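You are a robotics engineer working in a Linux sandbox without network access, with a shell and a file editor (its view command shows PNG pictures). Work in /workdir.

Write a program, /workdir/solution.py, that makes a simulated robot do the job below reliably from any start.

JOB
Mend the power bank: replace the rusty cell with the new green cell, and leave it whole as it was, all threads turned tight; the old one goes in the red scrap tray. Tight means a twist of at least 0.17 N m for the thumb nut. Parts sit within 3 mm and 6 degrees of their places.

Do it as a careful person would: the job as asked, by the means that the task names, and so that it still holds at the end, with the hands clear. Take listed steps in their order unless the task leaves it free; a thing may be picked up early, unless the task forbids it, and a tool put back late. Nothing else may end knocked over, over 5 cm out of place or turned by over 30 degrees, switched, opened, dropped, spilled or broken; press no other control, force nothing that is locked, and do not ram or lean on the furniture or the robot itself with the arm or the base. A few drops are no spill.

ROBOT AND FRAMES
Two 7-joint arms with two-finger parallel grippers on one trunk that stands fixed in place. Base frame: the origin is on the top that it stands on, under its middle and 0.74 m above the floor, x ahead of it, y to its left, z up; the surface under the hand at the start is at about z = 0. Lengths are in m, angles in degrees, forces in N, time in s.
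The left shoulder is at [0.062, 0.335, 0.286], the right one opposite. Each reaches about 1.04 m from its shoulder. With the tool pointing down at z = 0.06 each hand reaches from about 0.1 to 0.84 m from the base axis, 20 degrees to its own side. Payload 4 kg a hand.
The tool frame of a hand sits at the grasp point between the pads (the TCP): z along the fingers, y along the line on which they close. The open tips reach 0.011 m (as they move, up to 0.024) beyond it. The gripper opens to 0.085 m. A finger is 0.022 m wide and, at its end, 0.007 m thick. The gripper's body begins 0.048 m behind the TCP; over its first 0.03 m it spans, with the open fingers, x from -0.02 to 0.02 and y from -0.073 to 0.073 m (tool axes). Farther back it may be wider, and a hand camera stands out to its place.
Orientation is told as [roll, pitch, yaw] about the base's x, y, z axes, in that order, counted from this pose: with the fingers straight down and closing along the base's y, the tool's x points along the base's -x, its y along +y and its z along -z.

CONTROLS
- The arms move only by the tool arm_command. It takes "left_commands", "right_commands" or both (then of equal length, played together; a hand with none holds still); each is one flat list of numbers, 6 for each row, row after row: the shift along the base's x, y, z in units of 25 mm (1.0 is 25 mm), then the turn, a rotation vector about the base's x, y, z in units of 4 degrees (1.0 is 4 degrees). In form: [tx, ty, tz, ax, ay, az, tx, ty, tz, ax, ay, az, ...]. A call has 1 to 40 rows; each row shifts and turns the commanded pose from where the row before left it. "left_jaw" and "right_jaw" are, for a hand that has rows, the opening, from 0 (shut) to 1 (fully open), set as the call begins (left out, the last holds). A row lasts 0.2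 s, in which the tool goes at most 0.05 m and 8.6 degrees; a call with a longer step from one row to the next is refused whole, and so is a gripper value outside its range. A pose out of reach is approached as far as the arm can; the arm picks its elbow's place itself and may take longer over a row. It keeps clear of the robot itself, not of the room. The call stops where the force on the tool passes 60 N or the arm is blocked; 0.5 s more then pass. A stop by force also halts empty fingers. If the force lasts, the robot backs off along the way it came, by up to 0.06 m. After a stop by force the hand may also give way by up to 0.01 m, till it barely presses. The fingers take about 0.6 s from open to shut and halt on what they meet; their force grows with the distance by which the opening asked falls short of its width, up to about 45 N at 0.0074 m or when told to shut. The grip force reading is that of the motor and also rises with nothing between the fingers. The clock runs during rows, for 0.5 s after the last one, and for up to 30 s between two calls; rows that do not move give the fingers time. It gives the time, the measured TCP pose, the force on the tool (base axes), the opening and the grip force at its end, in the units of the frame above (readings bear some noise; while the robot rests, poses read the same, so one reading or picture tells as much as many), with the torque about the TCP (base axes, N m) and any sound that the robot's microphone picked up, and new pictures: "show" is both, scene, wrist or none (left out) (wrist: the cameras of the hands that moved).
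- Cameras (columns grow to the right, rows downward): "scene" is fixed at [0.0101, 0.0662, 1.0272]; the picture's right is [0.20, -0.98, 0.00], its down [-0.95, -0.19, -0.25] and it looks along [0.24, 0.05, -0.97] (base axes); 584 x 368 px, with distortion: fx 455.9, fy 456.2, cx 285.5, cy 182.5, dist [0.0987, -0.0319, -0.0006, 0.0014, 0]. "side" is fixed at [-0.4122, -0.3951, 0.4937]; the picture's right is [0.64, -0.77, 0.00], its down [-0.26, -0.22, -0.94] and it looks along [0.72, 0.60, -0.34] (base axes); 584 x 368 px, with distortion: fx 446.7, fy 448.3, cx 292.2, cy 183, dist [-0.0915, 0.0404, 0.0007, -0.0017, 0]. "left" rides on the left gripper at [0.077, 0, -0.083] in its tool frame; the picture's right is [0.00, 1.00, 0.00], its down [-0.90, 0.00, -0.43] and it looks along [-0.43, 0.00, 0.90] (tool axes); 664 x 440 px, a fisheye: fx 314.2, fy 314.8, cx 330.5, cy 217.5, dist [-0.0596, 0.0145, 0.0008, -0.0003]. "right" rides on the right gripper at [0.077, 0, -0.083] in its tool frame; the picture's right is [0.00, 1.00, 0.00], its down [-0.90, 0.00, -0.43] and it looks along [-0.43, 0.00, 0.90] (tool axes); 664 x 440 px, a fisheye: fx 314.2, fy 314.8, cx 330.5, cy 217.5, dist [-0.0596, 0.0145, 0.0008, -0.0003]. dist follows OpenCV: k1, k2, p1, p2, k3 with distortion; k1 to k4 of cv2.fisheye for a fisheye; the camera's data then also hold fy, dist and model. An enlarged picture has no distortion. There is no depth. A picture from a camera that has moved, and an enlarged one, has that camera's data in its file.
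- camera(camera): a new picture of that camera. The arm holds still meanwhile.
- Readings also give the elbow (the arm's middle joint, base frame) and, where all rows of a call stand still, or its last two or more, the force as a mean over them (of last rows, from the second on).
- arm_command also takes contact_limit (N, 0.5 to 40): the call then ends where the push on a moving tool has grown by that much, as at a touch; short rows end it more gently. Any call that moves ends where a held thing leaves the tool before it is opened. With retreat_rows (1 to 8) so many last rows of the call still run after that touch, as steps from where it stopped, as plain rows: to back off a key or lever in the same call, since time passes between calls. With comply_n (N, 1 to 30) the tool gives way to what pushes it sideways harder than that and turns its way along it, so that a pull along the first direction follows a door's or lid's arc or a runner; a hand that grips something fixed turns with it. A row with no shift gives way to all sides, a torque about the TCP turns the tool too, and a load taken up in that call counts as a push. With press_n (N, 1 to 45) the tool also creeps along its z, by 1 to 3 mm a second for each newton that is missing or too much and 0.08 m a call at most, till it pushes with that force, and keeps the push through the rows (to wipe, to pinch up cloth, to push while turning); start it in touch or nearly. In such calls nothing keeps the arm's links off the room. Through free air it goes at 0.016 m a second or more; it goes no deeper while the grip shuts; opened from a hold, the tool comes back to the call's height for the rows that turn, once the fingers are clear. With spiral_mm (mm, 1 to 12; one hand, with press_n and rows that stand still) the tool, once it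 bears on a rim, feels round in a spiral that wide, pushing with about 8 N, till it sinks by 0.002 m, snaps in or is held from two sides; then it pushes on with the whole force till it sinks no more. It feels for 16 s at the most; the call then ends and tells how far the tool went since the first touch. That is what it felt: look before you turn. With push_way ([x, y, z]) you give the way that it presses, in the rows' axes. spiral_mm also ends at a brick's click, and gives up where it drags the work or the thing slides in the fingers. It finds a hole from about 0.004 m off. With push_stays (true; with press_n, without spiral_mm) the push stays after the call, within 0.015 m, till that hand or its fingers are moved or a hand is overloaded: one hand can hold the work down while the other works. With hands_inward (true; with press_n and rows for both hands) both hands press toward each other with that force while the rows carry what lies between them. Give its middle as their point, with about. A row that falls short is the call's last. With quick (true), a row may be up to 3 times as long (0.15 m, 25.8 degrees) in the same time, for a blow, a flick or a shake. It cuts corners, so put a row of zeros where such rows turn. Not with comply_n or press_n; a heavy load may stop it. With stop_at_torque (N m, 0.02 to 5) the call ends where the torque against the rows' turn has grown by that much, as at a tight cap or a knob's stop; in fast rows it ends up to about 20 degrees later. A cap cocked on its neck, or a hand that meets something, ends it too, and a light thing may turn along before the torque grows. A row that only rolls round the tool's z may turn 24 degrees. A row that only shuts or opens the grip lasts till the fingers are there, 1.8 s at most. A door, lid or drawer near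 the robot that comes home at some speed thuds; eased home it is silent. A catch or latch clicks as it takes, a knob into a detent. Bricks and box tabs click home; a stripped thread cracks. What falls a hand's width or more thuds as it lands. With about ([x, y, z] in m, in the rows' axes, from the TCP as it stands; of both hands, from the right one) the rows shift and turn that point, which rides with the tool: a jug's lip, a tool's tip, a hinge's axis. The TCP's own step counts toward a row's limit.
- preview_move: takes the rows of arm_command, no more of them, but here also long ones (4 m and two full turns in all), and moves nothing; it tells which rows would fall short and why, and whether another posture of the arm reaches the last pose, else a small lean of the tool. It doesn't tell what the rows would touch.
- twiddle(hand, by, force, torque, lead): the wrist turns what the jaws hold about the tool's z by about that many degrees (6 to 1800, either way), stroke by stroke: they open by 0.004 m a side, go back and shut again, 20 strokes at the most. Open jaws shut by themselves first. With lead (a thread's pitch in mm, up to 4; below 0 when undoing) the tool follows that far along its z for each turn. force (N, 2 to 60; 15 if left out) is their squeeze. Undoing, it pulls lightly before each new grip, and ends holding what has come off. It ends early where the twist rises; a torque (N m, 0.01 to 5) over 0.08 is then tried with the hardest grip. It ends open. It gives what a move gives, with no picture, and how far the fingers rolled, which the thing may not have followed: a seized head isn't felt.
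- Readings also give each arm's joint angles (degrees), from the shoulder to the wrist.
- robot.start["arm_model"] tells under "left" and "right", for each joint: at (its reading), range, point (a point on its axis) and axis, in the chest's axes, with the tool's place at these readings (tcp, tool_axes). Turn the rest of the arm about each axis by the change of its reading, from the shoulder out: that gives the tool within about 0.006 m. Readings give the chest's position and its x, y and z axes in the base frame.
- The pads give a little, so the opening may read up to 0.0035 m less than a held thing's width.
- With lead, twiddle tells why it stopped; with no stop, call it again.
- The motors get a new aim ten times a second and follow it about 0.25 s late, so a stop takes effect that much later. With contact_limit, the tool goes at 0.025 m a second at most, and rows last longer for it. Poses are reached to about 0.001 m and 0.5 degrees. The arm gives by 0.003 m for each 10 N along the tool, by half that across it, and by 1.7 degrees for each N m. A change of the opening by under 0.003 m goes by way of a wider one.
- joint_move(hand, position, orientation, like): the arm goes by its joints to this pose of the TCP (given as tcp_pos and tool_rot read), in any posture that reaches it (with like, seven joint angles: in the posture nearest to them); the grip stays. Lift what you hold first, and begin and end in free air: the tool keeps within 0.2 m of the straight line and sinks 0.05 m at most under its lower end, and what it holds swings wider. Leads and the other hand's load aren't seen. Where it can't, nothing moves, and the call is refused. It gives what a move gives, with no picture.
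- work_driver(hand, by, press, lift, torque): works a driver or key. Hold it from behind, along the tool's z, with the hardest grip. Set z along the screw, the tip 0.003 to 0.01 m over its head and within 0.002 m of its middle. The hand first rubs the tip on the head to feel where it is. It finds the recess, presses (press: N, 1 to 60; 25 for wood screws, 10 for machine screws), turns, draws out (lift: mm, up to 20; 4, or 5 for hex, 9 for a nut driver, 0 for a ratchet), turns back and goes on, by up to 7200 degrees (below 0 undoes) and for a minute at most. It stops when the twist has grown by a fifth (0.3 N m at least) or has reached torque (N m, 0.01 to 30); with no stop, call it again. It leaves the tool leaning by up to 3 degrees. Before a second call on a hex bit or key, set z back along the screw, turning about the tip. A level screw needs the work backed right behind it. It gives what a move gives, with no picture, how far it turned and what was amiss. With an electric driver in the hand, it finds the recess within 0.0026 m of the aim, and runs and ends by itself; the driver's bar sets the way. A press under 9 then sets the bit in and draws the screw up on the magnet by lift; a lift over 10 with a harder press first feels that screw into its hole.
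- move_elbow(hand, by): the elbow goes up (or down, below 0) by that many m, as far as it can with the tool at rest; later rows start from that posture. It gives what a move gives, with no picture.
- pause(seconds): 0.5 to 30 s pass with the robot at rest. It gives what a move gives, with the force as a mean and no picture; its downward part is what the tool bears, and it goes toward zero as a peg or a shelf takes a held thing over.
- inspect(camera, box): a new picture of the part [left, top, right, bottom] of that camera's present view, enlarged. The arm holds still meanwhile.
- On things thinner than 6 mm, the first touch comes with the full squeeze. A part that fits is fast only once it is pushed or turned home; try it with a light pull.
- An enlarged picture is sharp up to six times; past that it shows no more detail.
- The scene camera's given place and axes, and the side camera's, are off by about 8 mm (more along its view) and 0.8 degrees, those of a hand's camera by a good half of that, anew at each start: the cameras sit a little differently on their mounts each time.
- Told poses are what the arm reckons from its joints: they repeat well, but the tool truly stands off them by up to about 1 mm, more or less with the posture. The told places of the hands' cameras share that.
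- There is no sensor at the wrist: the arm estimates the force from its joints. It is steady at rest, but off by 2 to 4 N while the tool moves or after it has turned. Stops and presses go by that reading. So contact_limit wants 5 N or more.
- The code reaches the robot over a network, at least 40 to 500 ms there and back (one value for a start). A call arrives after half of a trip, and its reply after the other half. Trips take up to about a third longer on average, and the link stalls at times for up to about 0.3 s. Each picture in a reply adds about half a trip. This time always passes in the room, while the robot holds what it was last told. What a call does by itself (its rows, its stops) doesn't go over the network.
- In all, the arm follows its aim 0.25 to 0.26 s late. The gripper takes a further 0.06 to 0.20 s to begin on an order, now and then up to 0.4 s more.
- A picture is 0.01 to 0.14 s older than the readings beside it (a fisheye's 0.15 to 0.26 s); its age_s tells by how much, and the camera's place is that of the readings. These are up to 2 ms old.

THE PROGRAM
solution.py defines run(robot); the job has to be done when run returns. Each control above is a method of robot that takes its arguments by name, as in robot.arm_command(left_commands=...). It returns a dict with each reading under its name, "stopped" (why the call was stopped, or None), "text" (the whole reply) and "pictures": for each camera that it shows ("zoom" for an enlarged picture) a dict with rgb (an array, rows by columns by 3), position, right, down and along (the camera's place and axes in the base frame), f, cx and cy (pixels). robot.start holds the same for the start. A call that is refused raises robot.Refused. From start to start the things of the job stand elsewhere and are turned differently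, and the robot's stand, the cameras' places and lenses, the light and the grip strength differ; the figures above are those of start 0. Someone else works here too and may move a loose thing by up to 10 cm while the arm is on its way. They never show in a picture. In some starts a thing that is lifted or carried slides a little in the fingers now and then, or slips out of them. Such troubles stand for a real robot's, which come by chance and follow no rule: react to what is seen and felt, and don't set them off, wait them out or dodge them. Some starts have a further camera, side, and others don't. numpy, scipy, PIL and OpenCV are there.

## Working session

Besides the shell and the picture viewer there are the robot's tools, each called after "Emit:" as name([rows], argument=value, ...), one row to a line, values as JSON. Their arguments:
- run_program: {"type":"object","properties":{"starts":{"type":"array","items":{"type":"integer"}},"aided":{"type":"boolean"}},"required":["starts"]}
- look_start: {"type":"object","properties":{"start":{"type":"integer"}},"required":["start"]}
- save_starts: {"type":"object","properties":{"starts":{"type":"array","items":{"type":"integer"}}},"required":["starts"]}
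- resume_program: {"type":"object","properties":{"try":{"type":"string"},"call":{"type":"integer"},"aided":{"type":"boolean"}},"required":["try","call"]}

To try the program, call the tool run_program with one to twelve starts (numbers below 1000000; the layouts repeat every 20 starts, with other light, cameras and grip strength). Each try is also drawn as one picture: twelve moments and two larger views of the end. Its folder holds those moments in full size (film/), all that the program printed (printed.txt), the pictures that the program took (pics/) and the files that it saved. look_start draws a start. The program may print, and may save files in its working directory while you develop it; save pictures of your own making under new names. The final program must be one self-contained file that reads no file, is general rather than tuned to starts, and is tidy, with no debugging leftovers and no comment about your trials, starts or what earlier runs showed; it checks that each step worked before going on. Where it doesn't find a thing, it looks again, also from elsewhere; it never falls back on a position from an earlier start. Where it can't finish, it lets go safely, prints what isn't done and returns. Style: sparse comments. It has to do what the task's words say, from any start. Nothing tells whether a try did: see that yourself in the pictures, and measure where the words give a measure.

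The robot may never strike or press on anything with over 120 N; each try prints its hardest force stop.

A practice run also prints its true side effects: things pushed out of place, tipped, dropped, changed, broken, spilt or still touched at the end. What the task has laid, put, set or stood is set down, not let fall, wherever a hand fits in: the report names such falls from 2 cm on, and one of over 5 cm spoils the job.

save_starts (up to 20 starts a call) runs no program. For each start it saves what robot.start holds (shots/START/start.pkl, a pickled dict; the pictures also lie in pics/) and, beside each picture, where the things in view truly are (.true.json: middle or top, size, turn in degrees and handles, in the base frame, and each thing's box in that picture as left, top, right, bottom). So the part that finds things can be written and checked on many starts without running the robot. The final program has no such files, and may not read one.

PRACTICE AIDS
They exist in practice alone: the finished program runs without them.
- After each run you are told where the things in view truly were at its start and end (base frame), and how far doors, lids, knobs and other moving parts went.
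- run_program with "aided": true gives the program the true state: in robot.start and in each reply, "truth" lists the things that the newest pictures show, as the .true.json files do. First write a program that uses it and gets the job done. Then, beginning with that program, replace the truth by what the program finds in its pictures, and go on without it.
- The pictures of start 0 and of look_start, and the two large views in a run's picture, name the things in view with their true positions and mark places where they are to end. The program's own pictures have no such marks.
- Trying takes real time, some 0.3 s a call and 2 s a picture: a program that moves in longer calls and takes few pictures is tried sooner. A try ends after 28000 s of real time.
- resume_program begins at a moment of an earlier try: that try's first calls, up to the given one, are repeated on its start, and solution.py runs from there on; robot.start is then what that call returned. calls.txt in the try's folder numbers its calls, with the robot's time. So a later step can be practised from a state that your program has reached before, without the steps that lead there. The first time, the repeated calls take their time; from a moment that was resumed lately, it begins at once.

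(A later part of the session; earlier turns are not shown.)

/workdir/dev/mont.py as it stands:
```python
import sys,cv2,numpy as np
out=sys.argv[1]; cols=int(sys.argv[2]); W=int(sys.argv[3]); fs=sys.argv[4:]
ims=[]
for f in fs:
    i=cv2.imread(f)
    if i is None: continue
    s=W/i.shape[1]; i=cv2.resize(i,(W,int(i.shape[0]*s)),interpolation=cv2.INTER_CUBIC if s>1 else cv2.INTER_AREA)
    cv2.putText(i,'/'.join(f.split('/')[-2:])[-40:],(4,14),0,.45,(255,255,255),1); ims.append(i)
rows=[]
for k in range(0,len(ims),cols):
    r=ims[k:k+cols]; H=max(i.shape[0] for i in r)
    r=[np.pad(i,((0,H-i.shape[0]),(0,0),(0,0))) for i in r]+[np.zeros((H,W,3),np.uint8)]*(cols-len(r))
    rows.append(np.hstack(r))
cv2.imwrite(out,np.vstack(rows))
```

View /workdir/pics/a.png

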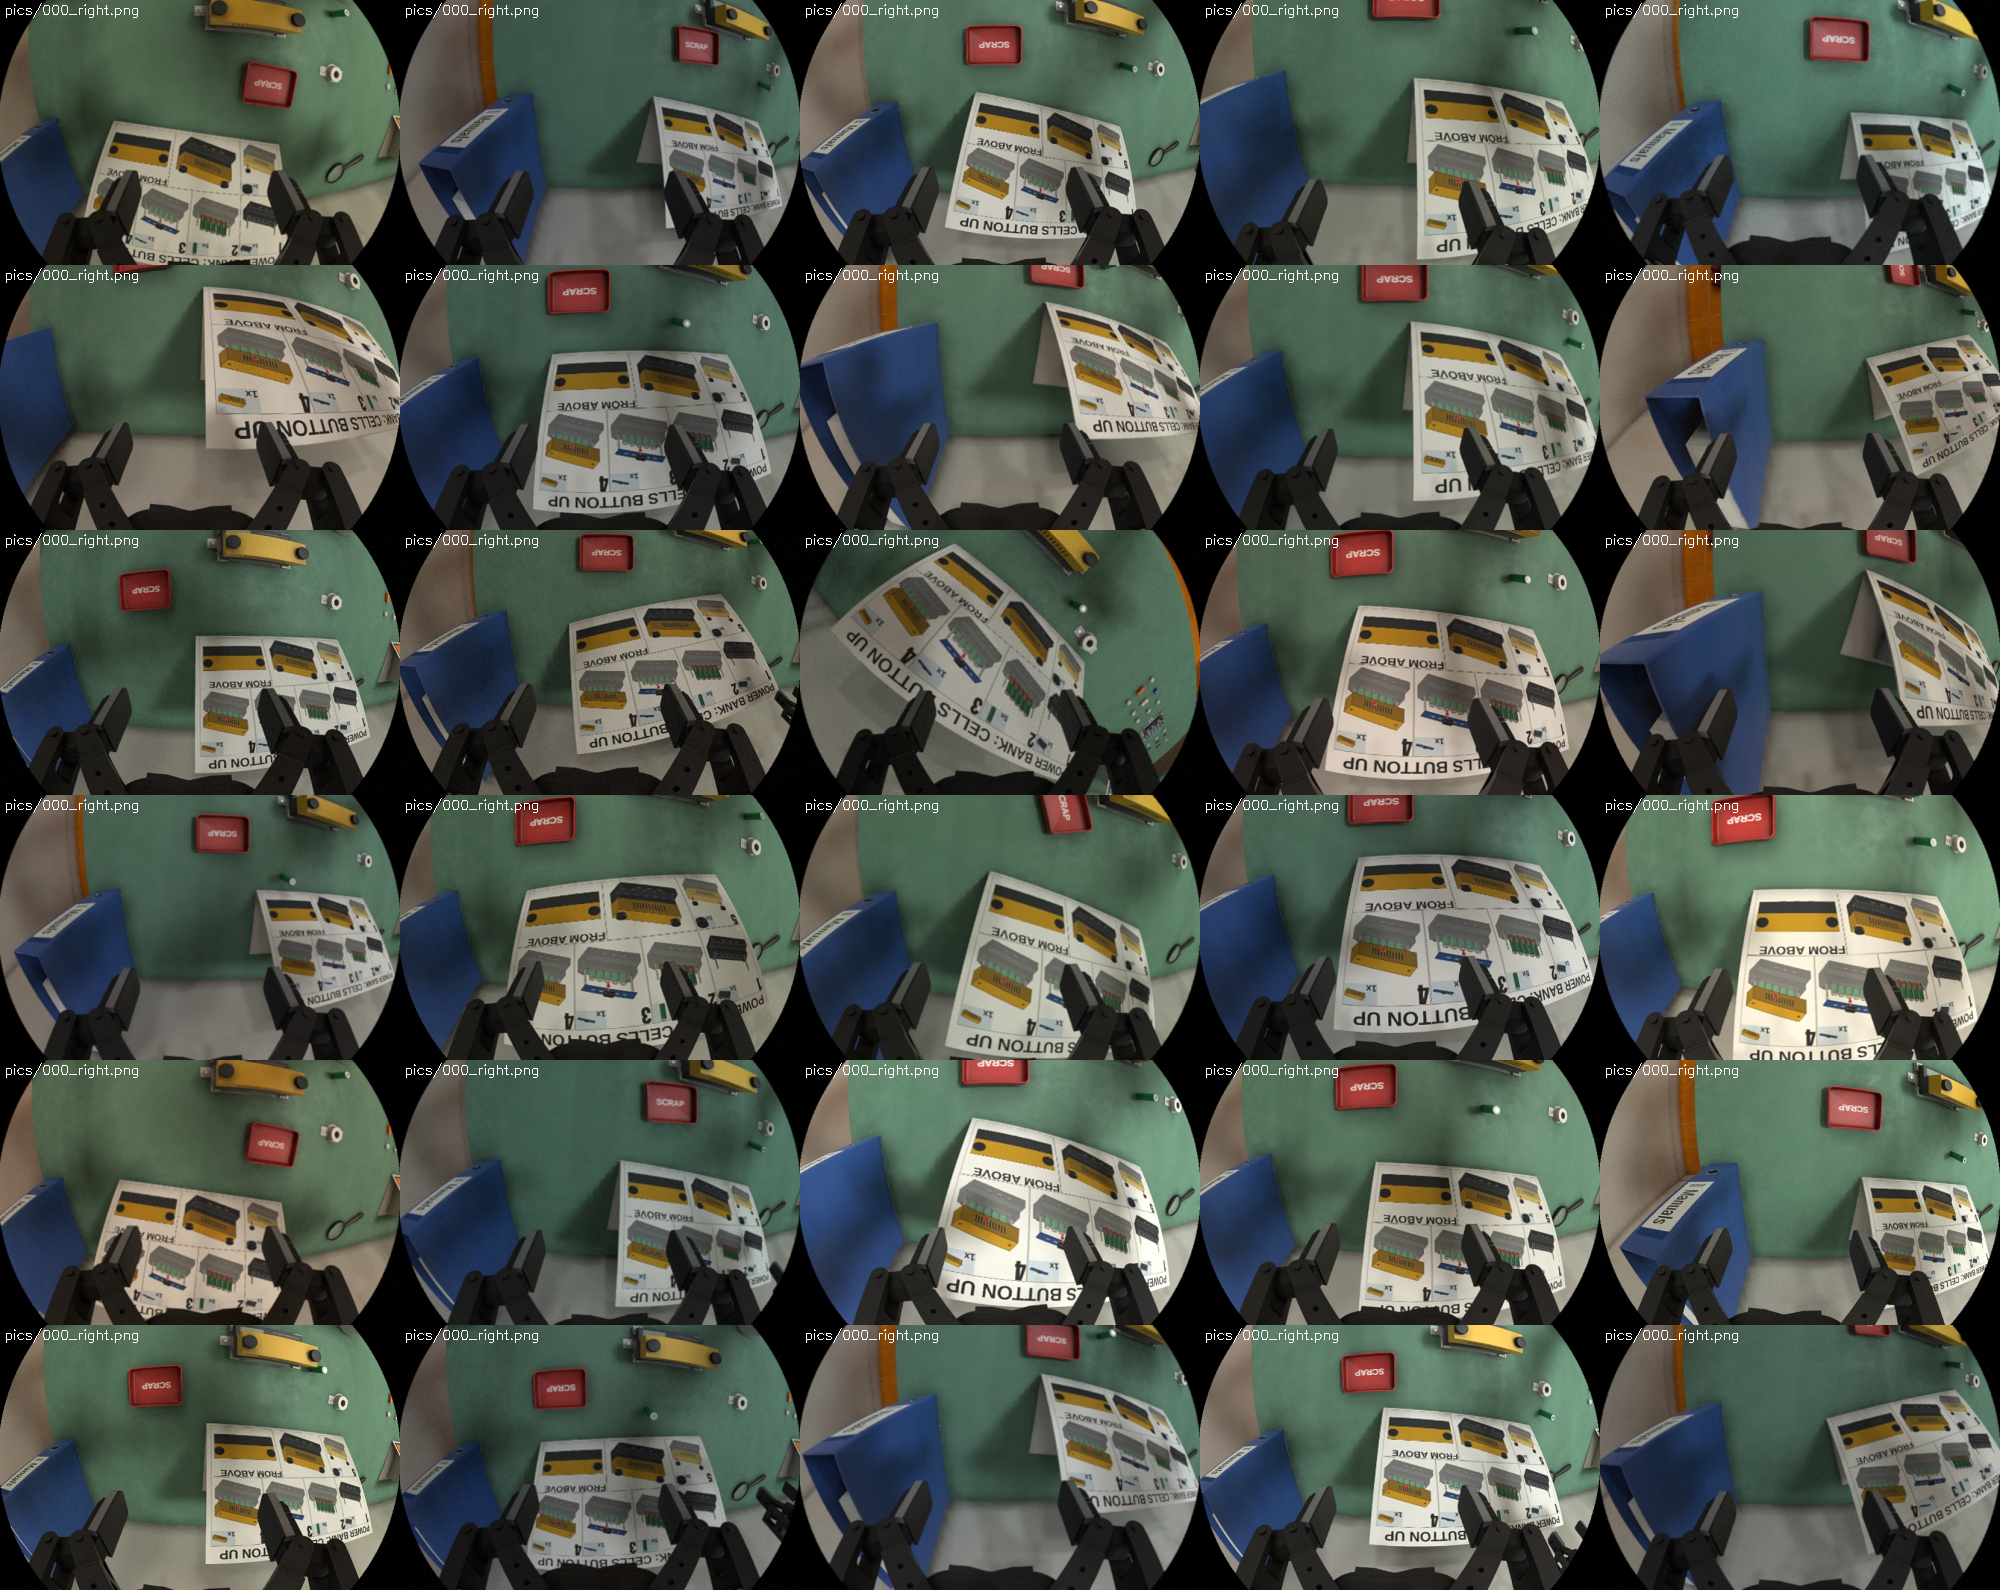

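```bash
cd /workdir && ls && ls dev runs && cat dev/base.py && cat solution.py | tail -80
```

```text
dev
pics
runs
shots
solution.py
start0
dev:
base.py
mont.py

runs:
002_start0
003_start0
004_start0
004_start3
004_start5
005_start13
005_start19
005_start3
005_start6
006_start3
007_start3
008_start3
009_start3
010_start3
import numpy as np, cv2, pickle, time
from scipy.spatial.transform import Rotation as Rot
R0=np.diag([-1.,1.,-1.])
def rpy2R(r): return Rot.from_euler('xyz',r,degrees=True).as_matrix()@R0
def proj(c,P):
    P=np.atleast_2d(np.asarray(P,float))-c['position']
    x,y,z=P@c['right'],P@c['down'],P@c['along']
    d=c.get('dist'); fy=c.get('fy',c['f'])
    if d is None or not len(d): a,b=x/z,y/z
    elif c.get('model')=='fisheye':
        r=np.hypot(x,y)+1e-12; t=np.arctan2(r,z); t2=t*t
        td=t*(1+t2*(d[0]+t2*(d[1]+t2*(d[2]+t2*d[3])))); a,b=x/r*td,y/r*td
    else:
        a,b=x/z,y/z; r2=a*a+b*b; k=1+r2*(d[0]+r2*(d[1]+r2*d[4]))
        a,b=a*k+2*d[2]*a*b+d[3]*(r2+2*a*a),b*k+d[2]*(r2+2*b*b)+2*d[3]*a*b
    return np.stack([c['f']*a+c['cx'],fy*b+c['cy']],1)
class B:
    def __init__(s,robot):
        s.r=robot; s.st=robot.start; s.n=0
    def call(s,name,**k):
        r=getattr(s.r,name)(**k)
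        if 'left_tcp_pos' in r: s.st=r
        return r
    def pose(s,h): return np.array(s.st[h+'_tcp_pos']),rpy2R(s.st[h+'_tool_rot'])
    def go(s,h,p=None,rpy=None,R=None,jaw=None,step=.04,rstep=8,**k):
        p0,R_0=s.pose(h)
        if rpy is not None: R=rpy2R(rpy)
        d=np.zeros(3) if p is None else np.array(p)-p0
        w=np.zeros(3) if R is None else Rot.from_matrix(R@R_0.T).as_rotvec(degrees=True)
        n=int(max(1,np.ceil(np.linalg.norm(d)/step),np.ceil(np.linalg.norm(w)/rstep)))
        row=list(d/n/.025)+list(w/n/4)
        a={h+'_commands':row*n}
        if jaw is not None: a[h+'_jaw']=jaw
        r=s.call('arm_command',**a,**k)
        print('go',h,np.round(p,4) if p is not None else None,'->',r[h+'_tcp_pos'],r[h+'_tool_rot'],'F',r[h+'_contact_force'],'w',r[h+'_grip_width'],r[h+'_joint angles'],r['stopped'])
        return r
    def shot(s,cam,name):
        r=s.r.camera(camera=cam); c=r['pictures'][cam]; s.save(c,name); return c
    def save(s,c,name):
        cv2.imwrite(name+'.png',c['rgb'][...,::-1]); pickle.dump(c,open(name+'.pkl','wb'))
    def zoom(s,cam,c,P,half,name,asp=1.0):
        u,v=proj(c,P)[0]
        H,W=c['rgb'].shape[:2]
        box=[max(0,int(u-half)),max(0,int(v-half*asp)),min(W,int(u+half)),min(H,int(v+half*asp))]
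        r=s.r.inspect(camera=cam,box=box); z=r['pictures']['zoom']; s.save(z,name)
        print(name,box,{k:(v if k!='rgb' else v.shape) for k,v in z.items()})
        return z
T0=time.time()
def tr(r,*names):
    for t in r.get('truth') or []:
        if any(n in t['name'] for n in names): print('   T',t['name'],t.get('centre'),t['size'],t['yaw'],t.get('tilt'),t.get('foot_top_z'))
def rep(tag,r,h):
    x={k:v for k,v in r.items() if k not in('truth','pictures','text','time','stopped','chest position','chest axes') and not k.startswith(('left','right','stop'))}
    print(tag,'t',r['time'],r[h+'_tcp_pos'],r[h+'_tool_rot'],'F',r[h+'_contact_force'],'w',r[h+'_grip_width'],r[h+'_finger_force'],np.round(r[h+'_joint angles']).astype(int).tolist(),(r['stopped'] or '')[:90],x or '')
class H:
    def __init__(s,b,h): s.b=b; s.h=h; s.sync(); s.quiet=False
    def sync(s):
        s.p=np.array(s.b.st[s.h+'_tcp_pos']); s.yaw=s.b.st[s.h+'_tool_rot'][2]
    def rows(s,rows,w=None,tag='',**k):
        a={s.h+'_commands':[float(x) for r in rows for x in r]}
        if w is not None: a[s.h+'_jaw']=min(1,w/.085)
        r=s.b.call('arm_command',**a,**k)
        if not s.quiet: rep(tag,r,s.h)
        return r
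    def go(s,p=None,yaw=None,w=None,step=.04,rstep=8,hold=0,**k):
        d=np.zeros(3) if p is None else np.array(p)-s.p
        a=0 if yaw is None else yaw-s.yaw
        n=int(max(1,np.ceil(np.linalg.norm(d)/step),np.ceil(abs(a)/rstep)))
        r=s.rows([list(d/n/.025)+[0,0,a/n/4]]*n+[[0]*6]*hold,w,'go %s'%np.round(s.p+d,4),**k)
        s.p=s.p+d; s.yaw+=a
        if r['stopped'] or np.linalg.norm(s.p-r[s.h+'_tcp_pos'])>.003: s.p=np.array(r[s.h+'_tcp_pos']); print('  resync')
        return r
    def by(s,d,**k): return s.go(s.p+np.array(d),**k)
    def jaw(s,w): return s.rows([[0]*6],w,'jaw')
    def look(s,name,P=None,half=80,*names):
        q=s.b.r.camera(camera=s.h); c=q['pictures'][s.h]; s.b.save(c,name); tr(q,*names)
        if P is not None:
            u,v=proj(c,P)[0]
            z=s.b.r.inspect(camera=s.h,box=[int(max(0,u-half)),int(max(0,v-half)),int(min(664,u+half)),int(min(440,v+half))])['pictures']['zoom']; s.b.save(z,name+'z')
        return q
class B:
    def __init__(s,robot):
        s.r=robot; s.st=robot.start; s.n=0
    def call(s,name,**k):
        r=getattr(s.r,name)(**k)
        if 'left_tcp_pos' in r: s.st=r
        return r
    def pose(s,h): return np.array(s.st[h+'_tcp_pos']),rpy2R(s.st[h+'_tool_rot'])
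    def go(s,h,p=None,rpy=None,R=None,jaw=None,step=.04,rstep=8,**k):
        p0,R_0=s.pose(h)
        if rpy is not None: R=rpy2R(rpy)
        d=np.zeros(3) if p is None else np.array(p)-p0
        w=np.zeros(3) if R is None else Rot.from_matrix(R@R_0.T).as_rotvec(degrees=True)
        n=int(max(1,np.ceil(np.linalg.norm(d)/step),np.ceil(np.linalg.norm(w)/rstep)))
        row=list(d/n/.025)+list(w/n/4)
        a={h+'_commands':row*n}
        if jaw is not None: a[h+'_jaw']=jaw
        r=s.call('arm_command',**a,**k)
        print('go',h,np.round(p,4) if p is not None else None,'->',r[h+'_tcp_pos'],r[h+'_tool_rot'],'F',r[h+'_contact_force'],'w',r[h+'_grip_width'],r[h+'_joint angles'],r['stopped'])
        return r
    def shot(s,cam,name):
        r=s.r.camera(camera=cam); c=r['pictures'][cam]; s.save(c,name); return c
    def save(s,c,name):
        cv2.imwrite(name+'.png',c['rgb'][...,::-1]); pickle.dump(c,open(name+'.pkl','wb'))
    def zoom(s,cam,c,P,half,name,asp=1.0):
        u,v=proj(c,P)[0]
        H,W=c['rgb'].shape[:2]
        box=[max(0,int(u-half)),max(0,int(v-half*asp)),min(W,int(u+half)),min(H,int(v+half*asp))]
        r=s.r.inspect(camera=cam,box=box); z=r['pictures']['zoom']; s.save(z,name)
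        print(name,box,{k:(v if k!='rgb' else v.shape) for k,v in z.items()})
        return z
T0=time.time()
def tr(r,*names):
    for t in r.get('truth') or []:
        if any(n in t['name'] for n in names): print('   T',t['name'],t.get('centre'),t['size'],t['yaw'],t.get('tilt'),t.get('foot_top_z'))
def rep(tag,r,h):
    x={k:v for k,v in r.items() if k not in('truth','pictures','text','time','stopped','chest position','chest axes') and not k.startswith(('left','right','stop'))}
    print(tag,'t',r['time'],r[h+'_tcp_pos'],r[h+'_tool_rot'],'F',r[h+'_contact_force'],'w',r[h+'_grip_width'],r[h+'_finger_force'],np.round(r[h+'_joint angles']).astype(int).tolist(),(r['stopped'] or '')[:90],x or '')
class H:
    def __init__(s,b,h): s.b=b; s.h=h; s.sync(); s.quiet=False
    def sync(s):
        s.p=np.array(s.b.st[s.h+'_tcp_pos']); s.yaw=s.b.st[s.h+'_tool_rot'][2]
    def rows(s,rows,w=None,tag='',**k):
        a={s.h+'_commands':[float(x) for r in rows for x in r]}
        if w is not None: a[s.h+'_jaw']=min(1,w/.085)
        r=s.b.call('arm_command',**a,**k)
        if not s.quiet: rep(tag,r,s.h)
        return r
    def go(s,p=None,yaw=None,w=None,step=.04,rstep=8,hold=0,**k):
        d=np.zeros(3) if p is None else np.array(p)-s.p
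        a=0 if yaw is None else yaw-s.yaw
        n=int(max(1,np.ceil(np.linalg.norm(d)/step),np.ceil(abs(a)/rstep)))
        r=s.rows([list(d/n/.025)+[0,0,a/n/4]]*n+[[0]*6]*hold,w,'go %s'%np.round(s.p+d,4),**k)
        s.p=s.p+d; s.yaw+=a
        if r['stopped'] or np.linalg.norm(s.p-r[s.h+'_tcp_pos'])>.003: s.p=np.array(r[s.h+'_tcp_pos']); print('  resync')
        return r
    def by(s,d,**k): return s.go(s.p+np.array(d),**k)
    def jaw(s,w): return s.rows([[0]*6],w,'jaw')
    def look(s,name,P=None,half=80,*names):
        q=s.b.r.camera(camera=s.h); c=q['pictures'][s.h]; s.b.save(c,name); tr(q,*names)
        if P is not None:
            u,v=proj(c,P)[0]
            z=s.b.r.inspect(camera=s.h,box=[int(max(0,u-half)),int(max(0,v-half)),int(min(664,u+half)),int(min(440,v+half))])['pictures']['zoom']; s.b.save(z,name+'z')
        return q
def run(robot):
    b=B(robot); h=H(b,'right'); h.yaw=-210; h.quiet=True
    def nut():
        q=robot.camera(camera='scene')
        return [(t['centre'],t['yaw'],t['tilt']) for t in q['truth'] if 'nut' in t['name'] and t['centre'][2]>.05]
    def mz(n=10):
        v=[b.call('pause',seconds=.5)['right_moment'][2] for i in range(n)]; return np.round(v,2).tolist(),round(np.mean(v),3)
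    def st(tag): r=b.st; print(tag,r['right_tcp_pos'],r['right_tool_rot'][2],'F',r['right_contact_force'],'M',r['right_moment'][2],r['right_grip_width'],r['right_finger_force'],r['stopped'] or '',r.get('heard',''))
    h.jaw(.033); h.go(yaw=-30,rstep=20); h.go([.228,-.0087,.1235]); print(nut())
    for tq in (.06,.12,.17,.22,.3,.4,.6):
        r=b.call('twiddle',hand='right',by=400,lead=.8,torque=tq,force=15)
        print(tq,r['time'],r['text'].split('chest axes')[1].split('\n')[1:],nut()); st('   ')
    h.sync()
    for k in range(2):
        h.jaw(0); print('shut',mz())
        h.go(yaw=h.yaw-6,rstep=3); st('loaded'); print(mz()); h.jaw(.033); st('open'); print(mz(),nut())
```

```bash
cd /workdir && ls shots/3/pics && cat shots/3/pics/*scene*.true.json | head -c 3500; python3 -c "
import pickle
s=pickle.load(open('shots/3/start.pkl','rb'))
for k,v in s.items():
    if k=='pictures':
        for c,p in v.items(): print(c,{a:(b if a!='rgb' else b.shape) for a,b in p.items()})
    elif k=='text': print(k,len(v))
    else: print(k,v)
"
```

```text
000_left.json
000_left.png
000_left.true.json
000_right.json
000_right.png
000_right.true.json
000_scene.json
000_scene.png
000_scene.true.json
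000_side.json
000_side.png
000_side.true.json
{"time_s": 0.0, "things": [{"name": "green cell", "centre": [0.353, 0.054, 0.033], "size": [0.018, 0.018, 0.065], "yaw": -60.0, "tilt": 0, "foot_top_z": [0.0, 0.065], "box": [271, 155, 280, 172]}, {"name": "yellow hood", "centre": [0.228, 0.06, 0.075], "size": [0.16, 0.044, 0.046], "yaw": -90.0, "tilt": 0, "foot_top_z": [0.052, 0.099], "box": [201, 171, 278, 234]}, {"name": "thumb nut", "centre": [0.228, 0.128, 0.105], "size": [0.025, 0.025, 0.013], "yaw": -90.0, "tilt": 0, "foot_top_z": [0.098, 0.111], "box": [204, 175, 218, 188]}, {"name": "thumb nut", "centre": [0.228, -0.008, 0.105], "size": [0.025, 0.025, 0.013], "yaw": -90.0, "tilt": 0, "foot_top_z": [0.098, 0.111], "box": [261, 210, 274, 223]}, {"name": "scrap", "top": [0.318, -0.19, 0.004], "size": [0.114, 0.084], "yaw": -90.0}, {"name": "leaflet", "centre": [0.587, 0.03, 0.133], "size": [0.42, 0.193, 0.265], "yaw": -93.0, "tilt": 0, "foot_top_z": [0.0, 0.265], "box": [243, -8, 470, 175]}, {"name": "ring binder", "centre": [0.588, -0.49, 0.159], "size": [0.078, 0.285, 0.318], "yaw": -90.0, "tilt": 0, "foot_top_z": [0.0, 0.318], "box": [498, 127, 588, 275]}, {"name": "red scrap tray", "centre": [0.318, -0.19, 0.012], "size": [0.12, 0.09, 0.024], "yaw": -90.0, "tilt": 0, "foot_top_z": [0.0, 0.024], "box": [329, 206, 396, 269]}, {"name": "power bank", "centre": [0.212, 0.06, 0.056], "size": [0.16, 0.076, 0.104], "yaw": -90.0, "tilt": 0, "foot_top_z": [0.004, 0.108], "box": [198, 195, 278, 251]}, {"name": "magnifying glass", "centre": [0.618, 0.48, 0.009], "size": [0.19, 0.083, 0.018], "yaw": -65.0, "tilt": 0, "foot_top_z": [0.0, 0.018], "handles": [[0.598, 0.523, 0.009]]}]}stopped None
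text 696
time 0.0
left_tcp_pos [0.4152, 0.198, 0.2941]
left_tool_rot [0.1, -0.3, 0.2]
left_contact_force [0.0, 0.0, 0.0]
left_moment [0.0, 0.0, 0.0]
left_grip_width 0.0853
left_finger_force 0.0
left_joint angles [-18.0, 16.6, -49.7, 95.8, 13.4, 73.5, 145.5]
left_elbow [0.168, 0.3729, 0.6901]
right_tcp_pos [0.5025, -0.2076, 0.2916]
right_tool_rot [-0.1, -0.1, -0.2]
right_contact_force [0.0, 0.0, 0.0]
right_moment [0.0, 0.0, 0.0]
right_grip_width 0.0853
right_finger_force 0.0
right_joint angles [-17.0, 30.5, -53.8, 81.3, 24.7, 80.4, 142.8]
right_elbow [0.2579, -0.399, 0.6509]
chest position [-0.0, -0.0, 0.2857]
chest axes [[1.0, -0.0004, 0.0], [0.0004, 1.0, 0.0], [0.0, 0.0, 1.0]]
scene {'position': array([ 0.0616, -0.1426,  0.965 ]), 'right': array([ 0.5346, -0.8451,  0.    ]), 'down': array([-0.8069, -0.5104, -0.2975]), 'along': array([ 0.2514,  0.159 , -0.9547]), 'f': 434.8, 'cx': 285.5, 'cy': 182.5, 'fy': 435.1, 'dist': array([ 0.0987, -0.0319, -0.0006,  0.0014,  0.    ]), 'model': 'radial', 'age_s': 0.091, 'rgb': (368, 584, 3)}
right {'position': array([ 0.425 , -0.2075,  0.3746]), 'right': array([ 0.0028,  1.    , -0.0011]), 'down': array([ 0.901 , -0.0021,  0.4338]), 'along': array([ 0.4338, -0.0023, -0.901 ]), 'f': 314.2, 'cx': 330.5, 'cy': 217.5, 'fy': 314.8, 'dist': array([-0.0596,  0.0145,  0.0008, -0.0003]), 'model': 'fisheye', 'age_s': 0.158, 'rgb': (440, 664, 3)}
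left {'position': array([0.338 , 0.1978, 0.3766]), 'right': array([-0.003 ,  1.    ,  0.0014]), 'down': array([0.8996, 0.0021, 0.4366]), 'along': array([ 0.4366,  0.0025, -0.8996]), 'f': 314.2, 'cx': 330.5, 'cy': 217.5, 'fy': 314.8, 'dist': array([-0.0596,  0.0145,  0.0008, -0.0003]), 'model': 'fisheye', 'age_s': 0.203, 'rgb': (440, 664, 3)}
side {'position': array([0.5892, 0.6789, 0.3463]), 'right': array([-0.8841,  0.4672,  0.    ]), 'down': array([ 0.1213,  0.2295, -0.9657]), 'along': array([-0.4512, -0.8538, -0.2596]), 'f': 431.0, 'cx': 292.2, 'cy': 183.0, 'fy': 432.5, 'dist': array([-0.0915,  0.0404,  0.0007, -0.0017,  0.    ]), 'model': 'radial', 'age_s': 0.086, 'rgb': (368, 584, 3)}
arm_model {'left': {'at': [-18.02, 16.59, -49.71, 95.83, 13.39, 73.48, 145.5], 'range': [[-175.0, 175.0], [-126.0, 126.0], [-175.0, 175.0], [2.0, 145.0], [-175.0, 175.0], [-117.0, 117.0], [-175.0, 175.0]], 'point': [[0.06, 0.33, -0.1283], [0.0583, 0.3351, 0.0], [0.1135, 0.3598, 0.2017], [0.1675, 0.373, 0.4047], [0.3297, 0.2551, 0.3475], [0.4136, 0.1977, 0.3177], [0.4144, 0.1979, 0.1502]], 'axis': [[0.0, 0.0, -1.0], [-0.3093, 0.951, 0.0], [0.2716, 0.0883, 0.9584], [0.4952, 0.841, -0.2179], [0.7934, -0.54, -0.2811], [0.5638, 0.8259, 0.0046], [0.0055, 0.0018, -1.0]], 'slides': [False, False, False, False, False, False, False], 'tcp': [0.4152, 0.1981, 0.0082], 'tool_axes': [[-1.0, -0.0032, -0.0055], [-0.0032, 1.0, 0.0018], [0.0055, 0.0018, -1.0]]}, 'right': {'at': [-16.98, 30.52, -53.78, 81.31, 24.66, 80.36, 142.84], 'range': [[-175.0, 175.0], [-126.0, 126.0], [-175.0, 175.0], [2.0, 145.0], [-175.0, 175.0], [-117.0, 117.0], [-175.0, 175.0]], 'point': [[0.06, -0.33, -0.1283], [0.0584, -0.3351, 0.0], [0.1587, -0.3724, 0.1813], [0.2578, -0.3987, 0.3651], [0.4188, -0.2702, 0.333], [0.5021, -0.2072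, 0.3154], [0.5023, -0.2072, 0.148]], 'axis': [[0.0, 0.0, 1.0], [0.292, 0.9564, 0.0], [-0.4857, 0.1483, -0.8615], [-0.4922, 0.7681, 0.4097], [-0.7875, -0.5934, 0.1664], [-0.602, 0.7985, -0.0018], [-0.0019, 0.0009, 1.0]], 'slides': [False, False, False, False, False, False, False], 'tcp': [0.5026, -0.2073, 0.0059], 'tool_axes': [[-1.0, 0.0025, -0.0019], [0.0025, 1.0, -0.0009], [0.0019, -0.0009, -1.0]]}}
```

```bash
cd /workdir && ls runs/007_start3 runs/008_start3 | head -120 | tr '\n' ' '; python3 dev/mont.py pics/m1.png 3 560 runs/007_start3/hp.png runs/007_start3/b0.png runs/007_start3/b1.png runs/007_start3/c0.png runs/007_start3/c1.png runs/007_start3/c2.png runs/007_start3/t0.png runs/007_start3/e0.png runs/007_start3/g0.png; python3 dev/mont.py pics/m2.png 3 560 runs/008_start3/c0.png runs/008_start3/b0.png runs/008_start3/b1.png runs/008_start3/h0.png runs/008_start3/h1.png runs/008_start3/n0.png runs/008_start3/n1.png runs/005_start3/nut0.png runs/005_start3/hood.png
```

```text
runs/007_start3: b0.pkl b0.png b0z.pkl b0z.png b1.pkl b1.png b1z.pkl b1z.png b2.pkl b2.png b2z.pkl b2z.png bp.pkl bp.png bpz.pkl bpz.png c0.pkl c0.png c0z.pkl c0z.png c1.pkl c1.png c1z.pkl c1z.png c2.pkl c2.png c2z.pkl c2z.png c3.pkl c3.png c3z.pkl c3z.png c4.pkl c4.png c4z.pkl c4z.png calls.txt e0.pkl e0.png e0z.pkl e0z.png e1.pkl e1.png e1z.pkl e1z.png e2.pkl e2.png e2z.pkl e2z.png film film.png g0.pkl g0.png g0z.pkl g0z.png g1.pkl g1.png g1z.pkl g1z.png g2.pkl g2.png g2z.pkl g2z.png hp.pkl hp.png hpz.pkl hpz.png pics printed.txt s1.pkl s1.png s2.pkl s2.png solution.py t0.pkl t0.png t0z.pkl t0z.png  runs/008_start3: b0.pkl b0.png b0z.pkl b0z.png b1.pkl b1.png b1z.pkl b1z.png c0.pkl c0.png c0z.pkl c0z.png calls.txt film film.png h0.pkl h0.png h0z.pkl h0z.png h1.pkl h1.png h1z.pkl h1z.png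 n0.pkl n0.png n0z.pkl n0z.png n1.pkl n1.png n1z.pkl n1z.png pics printed.txt solution.py 
```

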